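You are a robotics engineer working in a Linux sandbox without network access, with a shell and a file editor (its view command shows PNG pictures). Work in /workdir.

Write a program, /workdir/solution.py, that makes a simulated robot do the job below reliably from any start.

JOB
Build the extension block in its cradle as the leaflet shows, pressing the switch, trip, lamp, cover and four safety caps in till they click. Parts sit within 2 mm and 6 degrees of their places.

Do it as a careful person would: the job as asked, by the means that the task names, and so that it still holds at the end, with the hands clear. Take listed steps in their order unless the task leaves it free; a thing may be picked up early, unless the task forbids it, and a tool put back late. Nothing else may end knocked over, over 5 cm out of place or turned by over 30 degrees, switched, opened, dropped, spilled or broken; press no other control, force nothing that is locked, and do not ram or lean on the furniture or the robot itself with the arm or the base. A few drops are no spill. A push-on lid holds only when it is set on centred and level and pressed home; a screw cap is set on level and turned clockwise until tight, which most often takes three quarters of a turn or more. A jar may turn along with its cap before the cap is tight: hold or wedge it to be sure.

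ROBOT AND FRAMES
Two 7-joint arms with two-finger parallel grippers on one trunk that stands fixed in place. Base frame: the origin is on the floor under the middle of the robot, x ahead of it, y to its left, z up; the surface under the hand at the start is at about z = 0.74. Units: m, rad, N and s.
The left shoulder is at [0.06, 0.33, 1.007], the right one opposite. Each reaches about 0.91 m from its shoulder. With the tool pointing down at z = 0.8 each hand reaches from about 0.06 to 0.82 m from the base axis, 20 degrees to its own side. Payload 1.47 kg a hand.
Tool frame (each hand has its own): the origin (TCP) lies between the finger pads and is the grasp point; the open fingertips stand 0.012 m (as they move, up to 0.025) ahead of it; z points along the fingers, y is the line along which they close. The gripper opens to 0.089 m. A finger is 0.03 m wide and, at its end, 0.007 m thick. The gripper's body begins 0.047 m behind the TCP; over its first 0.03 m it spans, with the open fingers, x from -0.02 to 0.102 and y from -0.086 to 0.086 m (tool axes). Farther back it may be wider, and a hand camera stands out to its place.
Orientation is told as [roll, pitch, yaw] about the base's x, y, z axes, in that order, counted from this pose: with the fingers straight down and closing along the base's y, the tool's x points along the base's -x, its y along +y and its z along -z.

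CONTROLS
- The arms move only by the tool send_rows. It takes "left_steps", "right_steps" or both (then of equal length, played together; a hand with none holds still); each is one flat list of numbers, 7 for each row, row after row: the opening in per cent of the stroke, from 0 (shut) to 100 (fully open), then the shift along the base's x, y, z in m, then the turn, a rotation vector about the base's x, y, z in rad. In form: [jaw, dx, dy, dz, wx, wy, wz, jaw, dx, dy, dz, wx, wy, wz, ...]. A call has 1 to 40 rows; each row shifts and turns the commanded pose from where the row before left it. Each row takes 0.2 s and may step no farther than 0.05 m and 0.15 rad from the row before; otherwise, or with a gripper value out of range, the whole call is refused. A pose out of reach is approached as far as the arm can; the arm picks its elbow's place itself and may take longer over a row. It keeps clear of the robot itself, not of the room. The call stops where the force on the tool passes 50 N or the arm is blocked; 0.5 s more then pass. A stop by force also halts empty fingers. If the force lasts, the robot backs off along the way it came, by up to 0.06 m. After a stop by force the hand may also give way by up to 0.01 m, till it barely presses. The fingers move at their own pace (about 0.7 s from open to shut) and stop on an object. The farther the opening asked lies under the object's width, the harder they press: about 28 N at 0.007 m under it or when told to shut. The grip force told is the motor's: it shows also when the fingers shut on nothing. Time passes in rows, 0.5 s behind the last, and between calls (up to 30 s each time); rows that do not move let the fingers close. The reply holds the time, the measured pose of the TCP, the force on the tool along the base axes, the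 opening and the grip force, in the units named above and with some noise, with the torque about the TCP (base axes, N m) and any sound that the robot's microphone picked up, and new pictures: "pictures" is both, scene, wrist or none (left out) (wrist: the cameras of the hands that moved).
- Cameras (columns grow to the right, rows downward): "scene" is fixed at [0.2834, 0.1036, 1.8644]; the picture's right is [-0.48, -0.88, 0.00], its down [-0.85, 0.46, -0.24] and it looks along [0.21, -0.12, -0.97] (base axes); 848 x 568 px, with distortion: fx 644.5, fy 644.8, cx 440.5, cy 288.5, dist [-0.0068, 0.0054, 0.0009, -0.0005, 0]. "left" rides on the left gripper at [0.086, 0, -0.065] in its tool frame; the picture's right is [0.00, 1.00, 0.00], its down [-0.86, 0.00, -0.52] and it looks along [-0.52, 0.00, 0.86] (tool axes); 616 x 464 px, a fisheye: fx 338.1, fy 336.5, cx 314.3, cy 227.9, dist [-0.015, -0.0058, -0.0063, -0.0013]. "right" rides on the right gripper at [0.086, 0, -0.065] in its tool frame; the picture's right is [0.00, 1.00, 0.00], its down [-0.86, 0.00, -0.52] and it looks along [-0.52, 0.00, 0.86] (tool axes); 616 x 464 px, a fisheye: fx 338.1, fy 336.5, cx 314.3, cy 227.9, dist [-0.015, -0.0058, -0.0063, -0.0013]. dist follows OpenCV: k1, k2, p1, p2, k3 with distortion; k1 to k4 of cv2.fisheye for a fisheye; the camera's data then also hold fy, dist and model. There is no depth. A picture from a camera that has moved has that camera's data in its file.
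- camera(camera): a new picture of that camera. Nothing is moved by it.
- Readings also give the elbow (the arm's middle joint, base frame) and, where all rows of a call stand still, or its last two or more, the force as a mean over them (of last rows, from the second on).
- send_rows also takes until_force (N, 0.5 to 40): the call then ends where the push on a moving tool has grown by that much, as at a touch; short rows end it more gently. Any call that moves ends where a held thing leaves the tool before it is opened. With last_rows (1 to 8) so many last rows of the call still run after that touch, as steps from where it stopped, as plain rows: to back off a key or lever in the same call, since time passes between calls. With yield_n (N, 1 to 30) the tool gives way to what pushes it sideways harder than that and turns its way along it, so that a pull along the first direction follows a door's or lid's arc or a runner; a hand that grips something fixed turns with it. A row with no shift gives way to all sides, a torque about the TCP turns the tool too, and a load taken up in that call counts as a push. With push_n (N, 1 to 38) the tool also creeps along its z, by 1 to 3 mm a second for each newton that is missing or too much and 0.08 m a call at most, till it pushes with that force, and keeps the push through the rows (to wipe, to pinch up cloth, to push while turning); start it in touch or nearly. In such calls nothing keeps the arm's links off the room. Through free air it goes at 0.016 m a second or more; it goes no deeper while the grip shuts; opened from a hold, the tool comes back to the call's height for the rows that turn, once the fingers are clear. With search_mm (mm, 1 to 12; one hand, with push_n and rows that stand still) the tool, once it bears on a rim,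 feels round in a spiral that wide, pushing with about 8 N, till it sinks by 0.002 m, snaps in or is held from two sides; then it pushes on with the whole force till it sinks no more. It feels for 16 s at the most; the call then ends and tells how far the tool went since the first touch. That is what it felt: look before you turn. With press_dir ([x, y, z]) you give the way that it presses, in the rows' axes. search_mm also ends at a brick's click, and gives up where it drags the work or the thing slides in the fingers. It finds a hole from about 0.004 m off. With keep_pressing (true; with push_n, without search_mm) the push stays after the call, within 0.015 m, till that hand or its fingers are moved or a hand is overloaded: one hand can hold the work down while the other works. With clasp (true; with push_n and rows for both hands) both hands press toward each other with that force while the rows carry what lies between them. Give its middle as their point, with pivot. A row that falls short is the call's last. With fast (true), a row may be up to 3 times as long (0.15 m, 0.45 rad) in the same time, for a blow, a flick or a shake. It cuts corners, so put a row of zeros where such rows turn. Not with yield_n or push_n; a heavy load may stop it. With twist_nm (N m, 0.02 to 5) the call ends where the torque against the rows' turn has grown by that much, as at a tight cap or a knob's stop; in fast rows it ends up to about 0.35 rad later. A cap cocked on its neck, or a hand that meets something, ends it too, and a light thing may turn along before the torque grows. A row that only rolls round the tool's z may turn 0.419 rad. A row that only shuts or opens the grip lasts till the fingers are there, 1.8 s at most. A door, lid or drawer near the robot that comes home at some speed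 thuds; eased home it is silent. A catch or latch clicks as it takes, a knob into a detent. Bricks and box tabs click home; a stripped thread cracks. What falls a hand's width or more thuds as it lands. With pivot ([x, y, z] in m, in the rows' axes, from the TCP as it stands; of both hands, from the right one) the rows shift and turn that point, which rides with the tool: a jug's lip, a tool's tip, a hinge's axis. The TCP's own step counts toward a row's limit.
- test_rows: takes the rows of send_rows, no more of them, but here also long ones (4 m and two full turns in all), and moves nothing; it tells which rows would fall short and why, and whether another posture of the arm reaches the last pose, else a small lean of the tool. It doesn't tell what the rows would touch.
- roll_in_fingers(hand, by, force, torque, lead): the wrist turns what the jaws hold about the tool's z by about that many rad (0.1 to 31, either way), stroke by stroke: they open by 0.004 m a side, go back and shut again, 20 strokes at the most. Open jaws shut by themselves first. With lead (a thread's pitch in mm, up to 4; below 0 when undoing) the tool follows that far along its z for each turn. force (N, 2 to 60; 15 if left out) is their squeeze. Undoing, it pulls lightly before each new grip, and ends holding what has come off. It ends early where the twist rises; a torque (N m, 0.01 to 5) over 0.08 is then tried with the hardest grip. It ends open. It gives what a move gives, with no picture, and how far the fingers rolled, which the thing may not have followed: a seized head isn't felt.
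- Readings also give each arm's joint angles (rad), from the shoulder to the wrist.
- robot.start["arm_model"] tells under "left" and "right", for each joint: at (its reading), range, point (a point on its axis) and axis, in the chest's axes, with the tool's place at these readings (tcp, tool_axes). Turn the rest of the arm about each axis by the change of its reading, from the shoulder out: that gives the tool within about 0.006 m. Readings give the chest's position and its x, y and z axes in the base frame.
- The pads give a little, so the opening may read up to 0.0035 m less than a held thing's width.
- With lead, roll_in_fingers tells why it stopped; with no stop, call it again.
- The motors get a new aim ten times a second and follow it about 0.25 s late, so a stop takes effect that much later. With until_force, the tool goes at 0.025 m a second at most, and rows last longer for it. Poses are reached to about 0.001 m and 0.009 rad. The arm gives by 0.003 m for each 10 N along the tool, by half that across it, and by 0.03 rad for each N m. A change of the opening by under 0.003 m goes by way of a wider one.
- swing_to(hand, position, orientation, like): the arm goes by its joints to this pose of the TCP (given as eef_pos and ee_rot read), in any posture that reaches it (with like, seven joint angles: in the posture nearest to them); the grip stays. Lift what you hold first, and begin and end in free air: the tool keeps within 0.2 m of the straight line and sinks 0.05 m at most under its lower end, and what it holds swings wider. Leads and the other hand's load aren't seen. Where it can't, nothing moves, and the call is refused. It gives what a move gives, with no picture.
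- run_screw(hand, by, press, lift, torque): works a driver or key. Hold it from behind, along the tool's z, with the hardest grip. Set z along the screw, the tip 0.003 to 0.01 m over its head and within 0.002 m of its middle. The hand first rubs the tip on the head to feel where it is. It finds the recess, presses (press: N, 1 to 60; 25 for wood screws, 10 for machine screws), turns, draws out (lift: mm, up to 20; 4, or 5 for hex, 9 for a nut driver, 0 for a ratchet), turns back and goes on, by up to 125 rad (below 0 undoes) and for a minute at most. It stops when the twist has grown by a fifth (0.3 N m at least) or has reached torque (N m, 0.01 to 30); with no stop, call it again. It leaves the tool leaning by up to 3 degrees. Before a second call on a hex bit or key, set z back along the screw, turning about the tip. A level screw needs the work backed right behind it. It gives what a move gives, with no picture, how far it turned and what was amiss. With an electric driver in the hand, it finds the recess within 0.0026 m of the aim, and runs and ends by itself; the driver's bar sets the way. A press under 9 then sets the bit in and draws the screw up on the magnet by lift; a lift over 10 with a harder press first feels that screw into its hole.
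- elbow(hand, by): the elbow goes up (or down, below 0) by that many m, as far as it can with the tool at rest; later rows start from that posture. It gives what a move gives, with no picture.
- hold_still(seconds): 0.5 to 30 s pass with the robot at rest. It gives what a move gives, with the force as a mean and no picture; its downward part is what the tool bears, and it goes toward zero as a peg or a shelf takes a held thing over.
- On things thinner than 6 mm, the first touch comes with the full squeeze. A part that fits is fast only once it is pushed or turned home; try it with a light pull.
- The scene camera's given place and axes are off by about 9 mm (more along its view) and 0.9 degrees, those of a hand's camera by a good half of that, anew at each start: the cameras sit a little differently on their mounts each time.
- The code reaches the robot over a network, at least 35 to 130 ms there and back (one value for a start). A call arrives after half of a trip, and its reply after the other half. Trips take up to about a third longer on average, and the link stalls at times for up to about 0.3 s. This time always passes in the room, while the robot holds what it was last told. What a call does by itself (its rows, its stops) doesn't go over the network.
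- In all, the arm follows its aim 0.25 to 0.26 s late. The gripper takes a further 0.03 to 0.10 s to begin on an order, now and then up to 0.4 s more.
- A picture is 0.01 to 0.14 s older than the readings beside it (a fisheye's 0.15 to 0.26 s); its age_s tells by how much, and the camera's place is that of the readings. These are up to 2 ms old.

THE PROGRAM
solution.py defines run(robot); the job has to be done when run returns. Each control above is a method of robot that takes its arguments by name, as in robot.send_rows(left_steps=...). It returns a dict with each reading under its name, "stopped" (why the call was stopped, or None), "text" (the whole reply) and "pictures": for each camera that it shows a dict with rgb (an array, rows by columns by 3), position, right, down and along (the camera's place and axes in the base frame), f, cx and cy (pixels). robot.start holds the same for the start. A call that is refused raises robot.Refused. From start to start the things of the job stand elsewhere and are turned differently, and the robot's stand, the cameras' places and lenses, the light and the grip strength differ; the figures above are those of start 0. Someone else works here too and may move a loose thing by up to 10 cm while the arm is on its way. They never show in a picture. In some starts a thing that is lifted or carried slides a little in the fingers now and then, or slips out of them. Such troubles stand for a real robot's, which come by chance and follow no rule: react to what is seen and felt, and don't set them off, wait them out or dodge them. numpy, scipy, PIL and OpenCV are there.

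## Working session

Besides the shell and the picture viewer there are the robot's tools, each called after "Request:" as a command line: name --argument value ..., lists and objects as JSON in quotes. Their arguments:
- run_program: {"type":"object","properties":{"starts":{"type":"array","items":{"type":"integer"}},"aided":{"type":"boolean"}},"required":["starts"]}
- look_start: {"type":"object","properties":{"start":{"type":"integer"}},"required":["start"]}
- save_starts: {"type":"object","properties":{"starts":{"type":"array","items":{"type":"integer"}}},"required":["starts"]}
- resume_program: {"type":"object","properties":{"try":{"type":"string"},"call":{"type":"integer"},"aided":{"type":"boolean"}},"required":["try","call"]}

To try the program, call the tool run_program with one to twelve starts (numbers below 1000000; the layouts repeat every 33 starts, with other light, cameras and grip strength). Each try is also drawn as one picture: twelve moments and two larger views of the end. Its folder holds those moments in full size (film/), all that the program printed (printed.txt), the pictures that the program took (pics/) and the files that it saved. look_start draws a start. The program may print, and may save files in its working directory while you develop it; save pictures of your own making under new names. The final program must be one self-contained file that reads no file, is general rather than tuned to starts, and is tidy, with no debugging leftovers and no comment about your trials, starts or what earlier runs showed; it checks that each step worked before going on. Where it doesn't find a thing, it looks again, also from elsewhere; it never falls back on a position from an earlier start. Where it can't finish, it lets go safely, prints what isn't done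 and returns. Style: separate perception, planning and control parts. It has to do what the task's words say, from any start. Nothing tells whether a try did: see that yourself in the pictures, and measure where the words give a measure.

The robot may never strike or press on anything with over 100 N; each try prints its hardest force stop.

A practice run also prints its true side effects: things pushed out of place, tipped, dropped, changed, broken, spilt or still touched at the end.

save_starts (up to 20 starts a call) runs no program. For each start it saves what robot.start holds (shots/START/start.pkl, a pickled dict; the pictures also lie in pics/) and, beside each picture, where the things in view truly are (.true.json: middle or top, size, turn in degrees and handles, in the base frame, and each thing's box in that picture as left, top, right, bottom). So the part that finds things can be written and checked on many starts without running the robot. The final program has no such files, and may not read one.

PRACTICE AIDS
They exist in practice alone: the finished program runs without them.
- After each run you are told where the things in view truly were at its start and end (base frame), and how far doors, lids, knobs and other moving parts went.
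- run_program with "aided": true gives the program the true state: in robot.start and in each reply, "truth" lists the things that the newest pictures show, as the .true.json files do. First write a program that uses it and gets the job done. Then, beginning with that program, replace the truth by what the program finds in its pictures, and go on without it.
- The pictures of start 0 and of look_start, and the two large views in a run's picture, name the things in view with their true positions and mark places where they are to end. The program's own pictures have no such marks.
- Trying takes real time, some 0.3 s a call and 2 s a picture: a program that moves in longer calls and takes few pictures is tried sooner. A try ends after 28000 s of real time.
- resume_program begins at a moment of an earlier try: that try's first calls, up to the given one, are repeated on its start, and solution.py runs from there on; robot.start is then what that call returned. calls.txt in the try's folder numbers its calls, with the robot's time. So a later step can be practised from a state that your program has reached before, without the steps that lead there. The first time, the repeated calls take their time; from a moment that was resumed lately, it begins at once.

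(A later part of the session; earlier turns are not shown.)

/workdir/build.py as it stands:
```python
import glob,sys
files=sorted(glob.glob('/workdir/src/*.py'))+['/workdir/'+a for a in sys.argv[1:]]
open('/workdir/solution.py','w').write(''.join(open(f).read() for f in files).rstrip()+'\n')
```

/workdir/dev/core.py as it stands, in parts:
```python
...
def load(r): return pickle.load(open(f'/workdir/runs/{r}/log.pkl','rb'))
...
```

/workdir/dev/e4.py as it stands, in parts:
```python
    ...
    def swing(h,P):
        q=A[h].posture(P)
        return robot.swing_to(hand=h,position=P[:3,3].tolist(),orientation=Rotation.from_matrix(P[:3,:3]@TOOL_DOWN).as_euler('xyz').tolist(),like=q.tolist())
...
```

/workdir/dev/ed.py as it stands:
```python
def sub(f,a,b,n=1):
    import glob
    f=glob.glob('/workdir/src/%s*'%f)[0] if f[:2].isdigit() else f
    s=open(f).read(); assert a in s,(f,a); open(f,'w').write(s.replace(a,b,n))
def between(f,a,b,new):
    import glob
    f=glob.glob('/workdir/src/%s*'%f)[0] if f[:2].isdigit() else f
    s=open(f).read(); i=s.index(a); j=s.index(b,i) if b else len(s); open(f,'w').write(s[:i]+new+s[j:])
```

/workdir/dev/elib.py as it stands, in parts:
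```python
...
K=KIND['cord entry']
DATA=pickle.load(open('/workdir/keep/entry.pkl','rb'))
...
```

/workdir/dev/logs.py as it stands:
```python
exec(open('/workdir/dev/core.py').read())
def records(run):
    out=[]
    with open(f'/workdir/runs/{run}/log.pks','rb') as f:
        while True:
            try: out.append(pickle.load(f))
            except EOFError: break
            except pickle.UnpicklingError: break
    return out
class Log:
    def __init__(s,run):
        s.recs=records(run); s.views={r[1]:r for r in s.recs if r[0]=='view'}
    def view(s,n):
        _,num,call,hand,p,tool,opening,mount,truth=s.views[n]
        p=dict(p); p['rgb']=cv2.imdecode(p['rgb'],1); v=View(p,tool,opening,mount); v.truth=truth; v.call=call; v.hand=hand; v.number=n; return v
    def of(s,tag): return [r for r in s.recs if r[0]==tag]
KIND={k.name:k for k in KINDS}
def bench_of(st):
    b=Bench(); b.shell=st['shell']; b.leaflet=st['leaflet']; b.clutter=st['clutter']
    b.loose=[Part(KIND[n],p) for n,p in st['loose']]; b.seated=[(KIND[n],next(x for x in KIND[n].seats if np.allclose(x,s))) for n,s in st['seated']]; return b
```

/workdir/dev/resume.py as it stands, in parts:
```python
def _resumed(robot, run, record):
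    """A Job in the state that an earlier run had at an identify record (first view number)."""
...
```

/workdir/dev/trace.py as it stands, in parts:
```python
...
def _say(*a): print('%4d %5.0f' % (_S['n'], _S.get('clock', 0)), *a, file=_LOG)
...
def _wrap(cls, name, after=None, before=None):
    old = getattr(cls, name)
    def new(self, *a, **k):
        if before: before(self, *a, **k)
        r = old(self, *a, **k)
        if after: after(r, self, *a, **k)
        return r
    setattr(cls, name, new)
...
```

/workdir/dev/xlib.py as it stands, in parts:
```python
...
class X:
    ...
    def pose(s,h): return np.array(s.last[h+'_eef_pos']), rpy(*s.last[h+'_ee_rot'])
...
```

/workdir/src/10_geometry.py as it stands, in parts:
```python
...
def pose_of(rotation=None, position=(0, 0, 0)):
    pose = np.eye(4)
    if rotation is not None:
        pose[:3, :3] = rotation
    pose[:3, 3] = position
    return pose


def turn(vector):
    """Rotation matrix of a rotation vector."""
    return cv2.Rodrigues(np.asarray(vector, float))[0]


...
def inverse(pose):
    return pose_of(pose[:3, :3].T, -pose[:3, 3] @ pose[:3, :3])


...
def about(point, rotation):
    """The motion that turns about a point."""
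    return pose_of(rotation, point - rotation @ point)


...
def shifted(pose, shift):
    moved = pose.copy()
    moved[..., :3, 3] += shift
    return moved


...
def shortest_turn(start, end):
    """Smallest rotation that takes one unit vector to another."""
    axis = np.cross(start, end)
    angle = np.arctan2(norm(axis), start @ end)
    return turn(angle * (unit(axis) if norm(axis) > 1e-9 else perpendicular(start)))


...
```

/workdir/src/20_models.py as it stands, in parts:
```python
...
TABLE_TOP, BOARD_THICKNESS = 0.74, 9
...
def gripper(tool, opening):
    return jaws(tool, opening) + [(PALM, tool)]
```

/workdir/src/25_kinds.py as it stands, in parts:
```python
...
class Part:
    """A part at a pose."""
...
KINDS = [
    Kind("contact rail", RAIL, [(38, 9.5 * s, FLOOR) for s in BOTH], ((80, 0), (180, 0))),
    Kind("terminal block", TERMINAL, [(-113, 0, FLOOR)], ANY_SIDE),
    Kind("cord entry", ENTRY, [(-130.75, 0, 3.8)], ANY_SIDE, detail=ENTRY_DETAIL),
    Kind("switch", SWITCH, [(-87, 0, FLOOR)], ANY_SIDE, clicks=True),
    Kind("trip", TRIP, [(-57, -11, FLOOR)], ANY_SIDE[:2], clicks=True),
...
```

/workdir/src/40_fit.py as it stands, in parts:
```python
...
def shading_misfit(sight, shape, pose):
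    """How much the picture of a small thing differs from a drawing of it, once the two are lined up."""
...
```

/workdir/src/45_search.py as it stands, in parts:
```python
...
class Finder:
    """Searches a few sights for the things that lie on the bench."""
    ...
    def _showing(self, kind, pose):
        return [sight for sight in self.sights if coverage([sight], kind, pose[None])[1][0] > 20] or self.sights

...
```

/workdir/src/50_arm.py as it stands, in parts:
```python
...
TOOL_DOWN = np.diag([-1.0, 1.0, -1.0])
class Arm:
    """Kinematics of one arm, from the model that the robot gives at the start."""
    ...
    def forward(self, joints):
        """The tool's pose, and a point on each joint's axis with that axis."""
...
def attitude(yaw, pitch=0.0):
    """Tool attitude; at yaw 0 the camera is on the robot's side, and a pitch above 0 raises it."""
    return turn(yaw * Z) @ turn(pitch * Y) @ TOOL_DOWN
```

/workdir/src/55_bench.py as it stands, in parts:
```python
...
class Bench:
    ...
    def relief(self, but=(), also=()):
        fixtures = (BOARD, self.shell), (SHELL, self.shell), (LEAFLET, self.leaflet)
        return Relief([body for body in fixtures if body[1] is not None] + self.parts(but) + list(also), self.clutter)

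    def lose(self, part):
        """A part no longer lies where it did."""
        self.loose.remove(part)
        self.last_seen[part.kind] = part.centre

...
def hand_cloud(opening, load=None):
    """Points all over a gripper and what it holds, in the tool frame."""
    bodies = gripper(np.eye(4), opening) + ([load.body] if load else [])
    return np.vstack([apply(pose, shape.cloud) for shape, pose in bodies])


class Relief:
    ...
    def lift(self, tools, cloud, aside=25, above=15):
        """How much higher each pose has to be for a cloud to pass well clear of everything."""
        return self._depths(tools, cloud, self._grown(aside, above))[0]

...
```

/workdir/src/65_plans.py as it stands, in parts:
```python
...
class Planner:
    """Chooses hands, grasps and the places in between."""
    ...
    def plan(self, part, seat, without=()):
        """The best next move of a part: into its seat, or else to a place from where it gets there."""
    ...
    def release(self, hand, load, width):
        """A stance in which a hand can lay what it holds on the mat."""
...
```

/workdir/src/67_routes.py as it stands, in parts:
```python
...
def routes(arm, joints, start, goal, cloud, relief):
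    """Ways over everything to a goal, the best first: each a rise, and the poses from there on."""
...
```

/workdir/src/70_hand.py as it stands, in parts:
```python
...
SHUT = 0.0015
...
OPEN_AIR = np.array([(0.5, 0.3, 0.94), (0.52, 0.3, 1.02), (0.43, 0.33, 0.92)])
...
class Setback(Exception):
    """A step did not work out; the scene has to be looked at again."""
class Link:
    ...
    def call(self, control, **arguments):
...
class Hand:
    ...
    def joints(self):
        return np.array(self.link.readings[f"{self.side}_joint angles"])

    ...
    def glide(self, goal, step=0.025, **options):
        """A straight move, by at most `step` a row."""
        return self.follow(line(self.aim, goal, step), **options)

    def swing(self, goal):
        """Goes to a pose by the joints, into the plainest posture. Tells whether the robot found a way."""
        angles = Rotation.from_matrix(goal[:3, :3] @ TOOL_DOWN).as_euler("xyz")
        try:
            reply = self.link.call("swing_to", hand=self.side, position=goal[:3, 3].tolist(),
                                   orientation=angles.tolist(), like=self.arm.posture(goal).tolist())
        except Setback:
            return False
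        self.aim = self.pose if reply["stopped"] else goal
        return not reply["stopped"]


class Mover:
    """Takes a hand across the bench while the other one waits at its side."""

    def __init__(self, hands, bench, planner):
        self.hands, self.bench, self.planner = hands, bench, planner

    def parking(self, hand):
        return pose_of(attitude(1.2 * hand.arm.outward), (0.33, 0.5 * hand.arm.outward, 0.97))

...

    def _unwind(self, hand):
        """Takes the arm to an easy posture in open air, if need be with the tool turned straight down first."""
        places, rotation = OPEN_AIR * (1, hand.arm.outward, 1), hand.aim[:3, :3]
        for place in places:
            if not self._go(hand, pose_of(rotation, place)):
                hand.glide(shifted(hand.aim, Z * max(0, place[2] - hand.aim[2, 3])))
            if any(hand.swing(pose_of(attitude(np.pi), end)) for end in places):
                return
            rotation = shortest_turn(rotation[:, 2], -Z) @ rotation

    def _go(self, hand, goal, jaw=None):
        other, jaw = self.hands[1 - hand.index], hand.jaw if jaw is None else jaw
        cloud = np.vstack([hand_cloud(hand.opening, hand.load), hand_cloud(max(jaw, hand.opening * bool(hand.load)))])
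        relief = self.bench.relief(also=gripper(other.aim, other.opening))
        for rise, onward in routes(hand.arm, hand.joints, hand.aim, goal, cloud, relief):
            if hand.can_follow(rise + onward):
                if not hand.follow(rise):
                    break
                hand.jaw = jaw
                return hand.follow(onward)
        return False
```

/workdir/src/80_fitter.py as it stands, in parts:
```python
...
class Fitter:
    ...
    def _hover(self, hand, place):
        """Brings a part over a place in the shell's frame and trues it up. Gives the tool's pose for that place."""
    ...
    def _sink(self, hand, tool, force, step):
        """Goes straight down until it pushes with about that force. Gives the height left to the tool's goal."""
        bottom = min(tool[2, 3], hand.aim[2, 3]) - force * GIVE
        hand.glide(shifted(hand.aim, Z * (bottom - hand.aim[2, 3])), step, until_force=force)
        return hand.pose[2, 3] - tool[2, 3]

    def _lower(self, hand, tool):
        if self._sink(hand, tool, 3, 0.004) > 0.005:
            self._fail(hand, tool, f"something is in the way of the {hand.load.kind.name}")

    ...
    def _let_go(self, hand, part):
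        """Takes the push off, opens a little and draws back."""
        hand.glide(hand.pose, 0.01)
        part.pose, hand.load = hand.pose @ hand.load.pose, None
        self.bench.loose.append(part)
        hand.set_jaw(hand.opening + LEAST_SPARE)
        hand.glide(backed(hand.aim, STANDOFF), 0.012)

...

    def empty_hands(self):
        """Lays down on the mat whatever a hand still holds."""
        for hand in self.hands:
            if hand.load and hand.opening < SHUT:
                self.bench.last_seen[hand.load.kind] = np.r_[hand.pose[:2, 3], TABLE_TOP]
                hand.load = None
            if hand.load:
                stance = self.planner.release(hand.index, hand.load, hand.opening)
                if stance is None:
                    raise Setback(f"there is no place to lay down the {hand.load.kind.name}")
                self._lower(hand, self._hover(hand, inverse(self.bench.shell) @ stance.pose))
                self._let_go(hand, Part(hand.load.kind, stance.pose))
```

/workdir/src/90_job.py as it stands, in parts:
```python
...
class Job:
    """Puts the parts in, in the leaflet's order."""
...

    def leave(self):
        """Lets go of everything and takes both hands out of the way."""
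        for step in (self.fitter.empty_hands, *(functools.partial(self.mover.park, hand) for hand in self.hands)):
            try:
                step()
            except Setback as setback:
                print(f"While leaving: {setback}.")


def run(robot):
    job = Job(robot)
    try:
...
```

```bash
cd /workdir && for r in 020_start31 025_start11 025_start5 028_start40 028_start44 029_start46; do echo "## $r"; grep -v "block \[\|seat \[" runs/$r/trace.txt | uniq | grep -B3 -A2 "swing_to was" | cut -c1-130 | head -16; done; grep -n "" runs/035_start22/calls.txt | sed -n 218,232p; sed -n '/seized w18.1\/17.4 miss \[-0.6 -0.2/,/Traceback/p' runs/035_start22/trace.txt | cut -c1-140
```

```text
## 020_start31
 219   651   recheck [ 0. -0.  0.] err[-0.   0.4 -0.4] tilt 90/90
 221   656   seized w10.2/9.1 miss [-0.7  0.7 -0. ]
 221   656   unwind left [ 0.1  0.1  0.1  2.7 -2.6  0.5 -0.2]
 223   659   SETBACK swing_to was refused: it found no way there; nothing moved
 224   660   SETBACK swing_to was refused: it found no way there; nothing moved
 225   662   SETBACK swing_to was refused: it found no way there; nothing moved
 225   662   unwound left [ 0.  -0.5 -0.3  2.8 -2.2 -0.1 -1.2]
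 227   670   held [67] [-0.2 -0.  -0.4] [-0.2  0.6 -0.2] f0.57 r0.50 s0.69 err[-0.4 -0.   0. ] tilt 1/1 prior err[ 0.  -0.1 -0.2] 
## 025_start11
 145   393   held [45, 46] [-0.7  0.   1.2] [-0.2  1.3  0.2] f0.17 r0.40 s0.69 err[-0.2 -2.  -0.1] tilt 53/52 prior err[-0.2 -0.7 
 147   398   seized w17.9/17.6 miss [-0.7  0.1  0. ]
 150   408   unwind right [ 2.1 -1.  -1.7  2.5  1.   0.2  0.7]
 151   410   SETBACK swing_to was refused: it found no way there; nothing moved
 152   412   SETBACK swing_to was refused: it found no way there; nothing moved
 153   414   SETBACK swing_to was refused: it found no way there; nothing moved
 153   414   unwound right [ 1.3 -0.7 -1.7  2.4  0.5  1.2  0.8]
 153   414   SETBACK the right arm found no way to its goal
 154   419   unwind right [ 3.  -0.7 -2.2  1.8 -0.5  1.1  1. ]
 155   421   SETBACK swing_to was refused: it found no way there; nothing moved
 156   424    !! swing_to None []
 156   424   unwound right [-0.  -0.3  0.   2.5  0.   1.   0. ]
## 025_start5
 305   769   pushed False [ 2.4 -2.4 17.5] F [ 0.1 -0.6 -0.4]
 305   769   SETBACK the outlet insert did not go into its seat
 307   775   unwind right [ 2.3  0.4 -1.3  2.6 -0.3  0.1  1.3]
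 308   778   SETBACK swing_to was refused: it found no way there; nothing moved
 309   782    !! swing_to None []
 309   782   unwound right [ 0.  -0.3  0.   2.5 -0.   0.9  0. ]
## 028_start40
 391  1029   recheck [ 0.1  0.  -0. ] err[-0.3  0.5 -0.5] tilt 0/0
 393  1034   seized w7.1/6.8 miss [ 0.5 -0.2 -0.4]
 395  1044   unwind left [-1.9 -0.7  2.4  1.7  0.5  1.  -2.8]
 397  1047   SETBACK swing_to was refused: it found no way there; nothing moved
 398  1049   SETBACK swing_to was refused: it found no way there; nothing moved
 400  1056    !! swing_to None []
 400  1056   unwound left [-0.  -0.1  0.1  2.2  0.   1.   0.1]
## 028_start44
 147   392   held [47, 48] [ 0.3 -0.2  0.2] [0.3 1.8 0.1] f-0.02 r0.38 s0.68 err[-0.2 -0.6  0.4] tilt 54/52 prior err[-0.  -0.5  0
 149   397   seized w18.0/17.6 miss [-0.6  0.2  0.1]
 152   407   unwind right [ 2.1 -1.  -1.7  2.5  0.9  0.2  0.7]
 153   409   SETBACK swing_to was refused: it found no way there; nothing moved
 155   415    !! swing_to None []
 155   415   unwound right [ 0.1 -0.1 -0.   2.2 -0.   1.   0.1]
## 029_start46
 914  2185   held [197] [-6.8  0.1 -3.8] [  0.5 -16.2  -0.6] f0.63 r0.51 s0.55 err[ 0.1 -5.1 -3.4] tilt 16/13 prior err[-0.1  1.7 
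 914  2185   SETBACK the outlet insert has slid too far in the fingers
 916  2194   unwind right [ 2.1  0.8 -1.2  2.1  0.8  0.7  0.5]
 917  2197   SETBACK swing_to was refused: it found no way there; nothing moved
 918  2198   SETBACK swing_to was refused: it found no way there; nothing moved
 919  2200   SETBACK swing_to was refused: it found no way there; nothing moved
 919  2200   unwound right [ 2.1  0.5 -2.2  2.4  0.5  1.  -0.4]
 921  2205   held [198] [ 4.3  0.2 -3. ] [ 0.3  0.7 -0.1] f0.94 r0.89 s0.64 err[-1.3 -0.9 -1.5] tilt 1/4 prior err[-4.6 -0.8 -5.7]
218:218 333.3 s send_rows
219:219 334.2 s send_rows
220:220 336.8 s send_rows
221:221 337.9 s send_rows
222:222 338.9 s send_rows
223:223 339.0 s test_rows
224:224 339.1 s test_rows
225:225 339.1 s test_rows
226:226 339.2 s test_rows
227:227 340.0 s send_rows
228:228 342.5 s send_rows
229:229 342.8 s test_rows
230:230 345.5 s send_rows
231:231 345.8 s test_rows
232:232 345.9 s test_rows
 158   339   seized w18.1/17.4 miss [-0.6 -0.2 -0. ]
 158   339   unwind left [ 0.3  0.3  0.7  2.6 -1.8  0.8 -0.6]
 160   342   SETBACK swing_to was refused: it found no way there; nothing moved
 160   342   SETBACK swing_to was refused: it found no way there; nothing moved
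 160   342   SETBACK swing_to was refused: it found no way there; nothing moved
 161   346   SETBACK swing_to was refused: it found no way there; nothing moved
 161   346   SETBACK swing_to was refused: it found no way there; nothing moved
 161   346   SETBACK swing_to was refused: it found no way there; nothing moved
 162   347   SETBACK swing_to was refused: it found no way there; nothing moved
 162   347   SETBACK swing_to was refused: it found no way there; nothing moved
 162   347   SETBACK swing_to was refused: it found no way there; nothing moved
 162   347   unwound left [-2.4 -0.8  1.7  1.3 -2.3 -1.6 -0.5]
 162   347   SETBACK the left arm found no way to its goal
 162   347 Traceback (most recent call last):
```

```bash
cd /workdir && cat > /tmp/p2.py <<'E'
exec(open('/workdir/dev/ed.py').read())
between('70','    def swing(self','class Mover','''    def swing(self, posture):
        """Goes into a posture by the joints. Tells whether the robot found a way."""
        goal = self.arm.forward(posture)[0]
        angles = Rotation.from_matrix(goal[:3, :3] @ TOOL_DOWN).as_euler("xyz")
        try:
            reply = self.link.call("swing_to", hand=self.side, position=goal[:3, 3].tolist(),
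                                   orientation=angles.tolist(), like=posture.tolist())
        except Setback:
            return False
        self.aim = self.pose if reply["stopped"] else goal
        return not reply["stopped"]


''')
between('70','    def _unwind(self','    def _go(','''    def _unwind(self, hand):
        """Swings the arm into an easy posture in open air: at once, with the tool turned down first, or in stages."""
        places, rotation = OPEN_AIR * (1, hand.arm.outward, 1), hand.aim[:3, :3]
        postures = [hand.arm.posture(pose_of(attitude(np.pi), place)) for place in places]
        for place in places:
            if not self._go(hand, pose_of(rotation, place)):
                hand.glide(shifted(hand.aim, Z * max(0, place[2] - hand.aim[2, 3])))
            if any(map(hand.swing, postures)):
                return
            rotation = shortest_turn(rotation[:, 2], -Z) @ rotation
        way = np.linspace(hand.joints, postures[1], 17)
        tools = np.array([hand.arm.forward(posture)[0] for posture in way])
        if self._obstacles(hand).lift(tools, hand_cloud(hand.opening, hand.load), aside=40, above=60).max() < 0:
            for posture in way[4::4]:
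                hand.swing(posture)

    def _obstacles(self, hand):
        other = self.hands[1 - hand.index]
        return self.bench.relief(also=gripper(other.aim, other.opening))

''')
sub('70','''        other, jaw = self.hands[1 - hand.index], hand.jaw if jaw is None else jaw
''','''        jaw = hand.jaw if jaw is None else jaw
''')
sub('70','''        relief = self.bench.relief(also=gripper(other.aim, other.opening))
        for rise, onward in routes(hand.arm, hand.joints, hand.aim, goal, cloud, relief):''','''        for rise, onward in routes(hand.arm, hand.joints, hand.aim, goal, cloud, self._obstacles(hand)):''')
E
python /tmp/p2.py; cat > dev/x_stuck.py <<'E'


def run(robot):
    job = _resumed(robot, '035_start22', 49); hand = job.hands[0]; hand.jaw = 0
    part = next(p for p in job.bench.loose if p.kind is KINDS[2]); job.bench.lose(part)
    recs = []
    with open('/workdir/runs/035_start22/log.pks', 'rb') as f:
        try:
            while True:
                r = _pk.load(f)
                if r[0] == 'call' and r[1] == 158: tool = r[4]
        except EOFError: pass
    hand.load = Part(part.kind, inverse(tool) @ part.pose)
    _say(hand.joints)
    job.leave(); _say('END', hand.joints, hand.load)
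    print(open('trace.txt').read())
E
python build.py dev/trace.py dev/resume.py dev/x_stuck.py
```

```text
(no output)
```

Request:
resume_program --try "035_start22" --call 234 --aided true

```text
start 22: the program ran to its end; ended at 364 s after 32 calls; force stops 0; side effects: xb entry is still touched; picture: runs/036_start22/film.png
truly, at the start (base frame, m): brass contact rail middle [0.476, 0.028, 0.752], turned 51.0 degrees; brass contact rail middle [0.734, 0.022, 0.756], turned 75.0 degrees; white terminal block middle [0.783, 0.183, 0.747], turned -18.0 degrees; grey cord entry middle [0.49, -0.093, 0.749], turned -170.0 degrees; grey outlet insert middle [0.81, 0.317, 0.755], turned -24.0 degrees; grey outlet insert middle [0.469, 0.247, 0.755], turned -69.0 degrees; grey outlet insert middle [0.519, 0.376, 0.755], turned -87.0 degrees; grey outlet insert middle [0.494, 0.146, 0.755], turned -57.0 degrees; red rocker switch middle [0.56, 0.162, 0.765], turned -24.0 degrees; black overload trip middle [0.674, 0.151, 0.765], turned 154.0 degrees; green pilot lamp middle [0.505, 0.439, 0.756], turned -36.0 degrees; white block cover middle [0.727, -0.25, 0.757], turned -105.0 degrees; orange safety cap middle [0.536, -0.446, 0.753], turned -152.0 degrees; orange safety cap middle [0.475, -0.147, 0.753], turned -89.0 degrees; orange safety cap middle [0.622, -0.198, 0.762], turned 73.0 degrees; orange safety cap middle [0.672, -0.062, 0.762], turned -44.0 degrees
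truly, at the end (base frame, m): brass contact rail middle [0.476, 0.028, 0.752], turned 51.0 degrees; brass contact rail middle [0.734, 0.022, 0.756], turned 75.0 degrees; white terminal block middle [0.783, 0.183, 0.747], turned -18.0 degrees; grey cord entry middle [0.333, 0.505, 0.939], turned -112.0 degrees; grey outlet insert middle [0.81, 0.317, 0.755], turned -24.0 degrees; grey outlet insert middle [0.469, 0.247, 0.755], turned -69.0 degrees; grey outlet insert middle [0.519, 0.376, 0.755], turned -87.0 degrees; grey outlet insert middle [0.494, 0.146, 0.755], turned -57.0 degrees; red rocker switch middle [0.56, 0.162, 0.765], turned -24.0 degrees; black overload trip middle [0.674, 0.151, 0.765], turned 154.0 degrees; green pilot lamp middle [0.505, 0.439, 0.756], turned -36.0 degrees; white block cover middle [0.727, -0.25, 0.757], turned -105.0 degrees; orange safety cap middle [0.536, -0.446, 0.753], turned -152.0 degrees; orange safety cap middle [0.475, -0.147, 0.753], turned -89.0 degrees; orange safety cap middle [0.622, -0.198, 0.762], turned 73.0 degrees; orange safety cap middle [0.672, -0.062, 0.762], turned -44.0 degrees
While leaving: the left arm found no way to its goal.
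   0     0 [-2.4 -0.8  1.7  1.3 -2.3 -1.6 -0.5]
   0     0   unwind left [-2.4 -0.8  1.7  1.3 -2.3 -1.6 -0.5]
   1   348   SETBACK swing_to was refused: it found no way there; nothing moved
   1   348   SETBACK swing_to was refused: it found no way there; nothing moved
   1   348   SETBACK swing_to was refused: it found no way there; nothing moved
   2   349   SETBACK swing_to was refused: it found no way there; nothing moved
   2   349   SETBACK swing_to was refused: it found no way there; nothing moved
   2   349   SETBACK swing_to was refused: it found no way there; nothing moved
   3   350   SETBACK swing_to was refused: it found no way there; nothing moved
   3   350   SETBACK swing_to was refused: it found no way there; nothing moved
   3   350   SETBACK swing_to was refused: it found no way there; nothing moved
   4   352    !! swing_to None []
   4   352   SETBACK swing_to was refused: it found no way there; nothing moved
   4   352   SETBACK swing_to was refused: it found no way there; nothing moved
   4   352   SETBACK swing_to was refused: it found no way there; nothing moved
   4   352   unwound left [-1.8 -0.6  1.3  1.4 -1.7 -0.9 -0.4]
   4   352   SETBACK the left arm found no way to its goal
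   4   352   unwind left [-1.8 -0.6  1.3  1.4 -1.7 -0.9 -0.4]
   6   360    !! swing_to None []
   6   360   unwound left [ 0.1 -0.1  0.   2.2  0.   1.   0.1]
   7   364 END [ 0.1 -0.6 -0.5  2.5 -0.3  1.2 -2.2] <<run_path>.Part object at 0x7f067a13f290>
```

```bash
cd /workdir && cat > /tmp/p3.py <<'E'
exec(open('/workdir/dev/ed.py').read())
between('90','    def leave(self','\n\ndef run(','''    def leave(self):
        """Lets go of everything and takes both hands out of the way."""
        steps = [functools.partial(step, hand) for hand in self.hands for step in (self.fitter.give_up, self.mover.park)]
        for step in (self.fitter.empty_hands, *steps):
            for _ in range(3):
                try:
                    step()
                    break
                except (Setback, ValueError) as setback:
                    print(f"While leaving: {setback}.")
''')
sub('90','''        steps = [functools.partial(step, hand) for hand in self.hands for step in (self.fitter.give_up, self.mover.park)]
''','''        steps = [functools.partial(step, hand)
                 for hand in self.hands for step in (self.fitter.put_down, self.mover.park)]
''')
sub('80','''    def _lower(self, hand, tool):
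        if self._sink(hand, tool, 3, 0.004) > 0.005:''','''    def _lower(self, hand, tool, slack=0.005):
        if self._sink(hand, tool, 3, 0.004) > slack:''')
between('80','    def empty_hands(self','','''    def empty_hands(self):
        """Lays down on the mat whatever a hand still holds, even if it has slid and touches the mat early."""
        for hand in self.hands:
            if hand.load and hand.opening < SHUT:
                self.bench.last_seen[hand.load.kind] = np.r_[hand.pose[:2, 3], TABLE_TOP]
                hand.load = None
            if hand.load:
                stance = self.planner.release(hand.index, hand.load, hand.opening)
                if stance is None:
                    raise Setback(f"there is no place to lay down the {hand.load.kind.name}")
                self._lower(hand, self._hover(hand, inverse(self.bench.shell) @ stance.pose), slack=0.015)
                self._let_go(hand, Part(hand.load.kind, stance.pose))

    def put_down(self, hand):
        """The last resort: lowers what a hand holds until it touches what is under it, and lets go there."""
        if hand.load:
            self._sink(hand, pose_of(position=TABLE_TOP * Z), 3, 0.005)
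            self._let_go(hand, Part(hand.load.kind, hand.pose))


''')
E
python /tmp/p3.py; python build.py dev/trace.py dev/resume.py dev/x_stuck.py
```

```text
(no output)
```

Request:
resume_program --try "035_start22" --call 234 --aided true

```text
start 22: the program ran to its end; ended at 380 s after 43 calls; force stops 0; side effects: none; picture: runs/037_start22/film.png
truly, at the start (base frame, m): brass contact rail middle [0.476, 0.028, 0.752], turned 51.0 degrees; brass contact rail middle [0.734, 0.022, 0.756], turned 75.0 degrees; white terminal block middle [0.783, 0.183, 0.747], turned -18.0 degrees; grey cord entry middle [0.49, -0.093, 0.749], turned -170.0 degrees; grey outlet insert middle [0.81, 0.317, 0.755], turned -24.0 degrees; grey outlet insert middle [0.469, 0.247, 0.755], turned -69.0 degrees; grey outlet insert middle [0.519, 0.376, 0.755], turned -87.0 degrees; grey outlet insert middle [0.494, 0.146, 0.755], turned -57.0 degrees; red rocker switch middle [0.56, 0.162, 0.765], turned -24.0 degrees; black overload trip middle [0.674, 0.151, 0.765], turned 154.0 degrees; green pilot lamp middle [0.505, 0.439, 0.756], turned -36.0 degrees; white block cover middle [0.727, -0.25, 0.757], turned -105.0 degrees; orange safety cap middle [0.536, -0.446, 0.753], turned -152.0 degrees; orange safety cap middle [0.475, -0.147, 0.753], turned -89.0 degrees; orange safety cap middle [0.622, -0.198, 0.762], turned 73.0 degrees; orange safety cap middle [0.672, -0.062, 0.762], turned -44.0 degrees
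truly, at the end (base frame, m): brass contact rail middle [0.476, 0.028, 0.752], turned 51.0 degrees; brass contact rail middle [0.734, 0.022, 0.756], turned 75.0 degrees; white terminal block middle [0.783, 0.183, 0.747], turned -18.0 degrees; grey cord entry middle [0.385, 0.046, 0.744], turned 161.0 degrees; grey outlet insert middle [0.81, 0.317, 0.755], turned -24.0 degrees; grey outlet insert middle [0.469, 0.247, 0.755], turned -69.0 degrees; grey outlet insert middle [0.519, 0.376, 0.755], turned -87.0 degrees; grey outlet insert middle [0.494, 0.146, 0.755], turned -57.0 degrees; red rocker switch middle [0.56, 0.162, 0.765], turned -24.0 degrees; black overload trip middle [0.674, 0.151, 0.765], turned 154.0 degrees; green pilot lamp middle [0.505, 0.439, 0.756], turned -36.0 degrees; white block cover middle [0.727, -0.25, 0.757], turned -105.0 degrees; orange safety cap middle [0.536, -0.446, 0.753], turned -152.0 degrees; orange safety cap middle [0.475, -0.147, 0.753], turned -89.0 degrees; orange safety cap middle [0.622, -0.198, 0.762], turned 73.0 degrees; orange safety cap middle [0.672, -0.062, 0.762], turned -44.0 degrees
While leaving: the left arm found no way to its goal.
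   0     0 [-2.4 -0.8  1.7  1.3 -2.3 -1.6 -0.5]
   0     0   unwind left [-2.4 -0.8  1.7  1.3 -2.3 -1.6 -0.5]
   1   348   SETBACK swing_to was refused: it found no way there; nothing moved
   1   348   SETBACK swing_to was refused: it found no way there; nothing moved
   1   348   SETBACK swing_to was refused: it found no way there; nothing moved
   2   349   SETBACK swing_to was refused: it found no way there; nothing moved
   2   349   SETBACK swing_to was refused: it found no way there; nothing moved
   2   349   SETBACK swing_to was refused: it found no way there; nothing moved
   3   350   SETBACK swing_to was refused: it found no way there; nothing moved
   3   350   SETBACK swing_to was refused: it found no way there; nothing moved
   3   350   SETBACK swing_to was refused: it found no way there; nothing moved
   4   352    !! swing_to None []
   4   352   SETBACK swing_to was refused: it found no way there; nothing moved
   4   352   SETBACK swing_to was refused: it found no way there; nothing moved
   4   352   SETBACK swing_to was refused: it found no way there; nothing moved
   4   352   unwound left [-1.8 -0.6  1.3  1.4 -1.7 -0.9 -0.4]
   4   352   SETBACK the left arm found no way to its goal
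   4   352   unwind left [-1.8 -0.6  1.3  1.4 -1.7 -0.9 -0.4]
   6   360    !! swing_to None []
   6   360   unwound left [-0.1 -0.1  0.2  2.2  0.   1.   0.1]
   8   364   held [1] [ 0.2 -0.2  0.6] [ 0.1  0.  -0.2] f0.91 r0.77 s0.73 err[ 0.  -0.2 -0.6] tilt 90/90 prior err[-0.4  0.2 -0.4] tilt 90/90
   8   364   block [1] [-0.2  0.1] yaw -2.1 n 519 share 0.77
  10   368   sink 3 left -0.5 [-0.1  0.4]
  13   370   unwind left [ 0.3  0.   0.3  2.7  2.4  0.4 -2.7]
  15   376    !! swing_to None []
  15   376   unwound left [-0.1 -0.1  0.2  2.2  0.   1.   0.1]
  16   380 END [-0.1 -0.6 -0.4  2.5 -0.2  1.2 -2.3] None
```

```bash
cd /workdir && cat > dev/x_flip.py <<'E'


# ---- practice only: misjudges a standing cord entry until it has been put in once, and stops after the switch
_orient = Finder.orient
def _bad_orient(self, sighting):
    if sighting.kind.detail:
        kind = sighting.kind; flip = about(kind.shape.middle, turn(np.pi * X)); sighting = _orient(self, sighting)
        _say('   ends', [round(float(np.log(shading_misfit(s, kind.detail, sighting.pose @ flip) / shading_misfit(s, kind.detail, sighting.pose))), 2) for s in self._showing(kind, sighting.pose)], 'z', sighting.pose[:3, 2])
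        if _S.get('sabotage'): sighting.pose = sighting.pose @ flip
    return sighting
Finder.orient = _bad_orient
_wrap(Scout, 'survey', lambda r, sc: _S.update(sabotage=any(p.kind.detail and abs(p.pose[2, 2]) > 0.9 for p in sc.bench.loose)))
_wrap(Fitter, '_insert', lambda r, ft, hand, *a: hand.load.kind.detail and _S.update(sabotage=False))
_remaining = Job.remaining
Job.remaining = lambda j: [e for e in _remaining(j) if e[0] in KINDS[:4]]
E
python build.py dev/trace.py dev/x_flip.py; cat > dev/e21.py <<'E'
exec(open('/workdir/dev/elib.py').read())
seen=set()
for d in DATA:
    if d['tag'].startswith('re') or (d['run'],d['tag']) in seen or d['tag'] in('seat up','seat up near','seat down near'): continue
    seen.add((d['run'],d['tag'])); st=pickle.load(open('/workdir/shots/%s/start.pkl'%d['run'][9:],'rb'))
    b=bench_of(d['st']); part=next(p for p in b.loose if p.kind is K); b.seated=[(k,s) for k in KINDS[:2] for s in k.seats]; b.loose=[p for p in b.loose if p.kind not in KINDS[:2]]
    p=Planner(b,[Arm(st,s) for s in('left','right')]).plan(part,K.seats[0])
    print(d['run'][9:],d['tag'],p and '%.1f %s %s'%(p.cost,'HO' if p.handover else '','seat' if p.seats else 'mat %.0f'%p.place.pose[2,2]),end=' | ')
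E
python dev/e21.py
```

```text
11 start 3.5  seat | 11 flat mat 11.1 HO seat | 11 down mat 9.1 HO seat | 11 side wood 10.4 HO seat | 14 start 3.5  seat | 14 flat mat 11.1 HO seat | 14 down wood 9.1 HO seat | 14 side mat 10.4 HO seat | 14 flat wood 11.8 HO seat | 14 flat pad 12.2 HO seat | 18 start 3.9  seat | 18 flat mat 11.8 HO seat | 18 down wood 9.1 HO seat | 18 side pad 10.4 HO seat | 2 start 3.5  seat | 2 flat mat 11.1 HO seat | 2 down mat 9.1 HO seat | 2 side pad 10.5 HO seat | 2 flat wood 12.7 HO seat | 2 flat pad 11.9 HO seat | 2 seat down 11.4 HO seat | 22 start 3.5  seat | 22 flat mat 11.1 HO seat | 22 down mat 9.1 HO seat | 22 side mat 10.4 HO seat | 25 start 3.5  seat | 25 flat mat 11.1 HO seat | 25 down mat 9.1 HO seat | 25 side wood 10.4 HO seat | 25 flat wood 11.8 HO seat | 25 flat pad 11.1 HO seat | 25 seat down 11.5 HO seat | 3 start 3.5  seat | 3 flat mat 11.1 HO seat | 3 down wood 9.7 HO seat | 3 side pad 11.2 HO seat | 3 flat wood 13.1  seat | 3 flat pad 14.1 HO seat | 3 seat down 12.3 HO seat | 6 start 3.5  seat | 6 flat mat 11.1 HO seat | 6 down mat 9.1 HO seat | 6 side wood 10.8  seat | 
```

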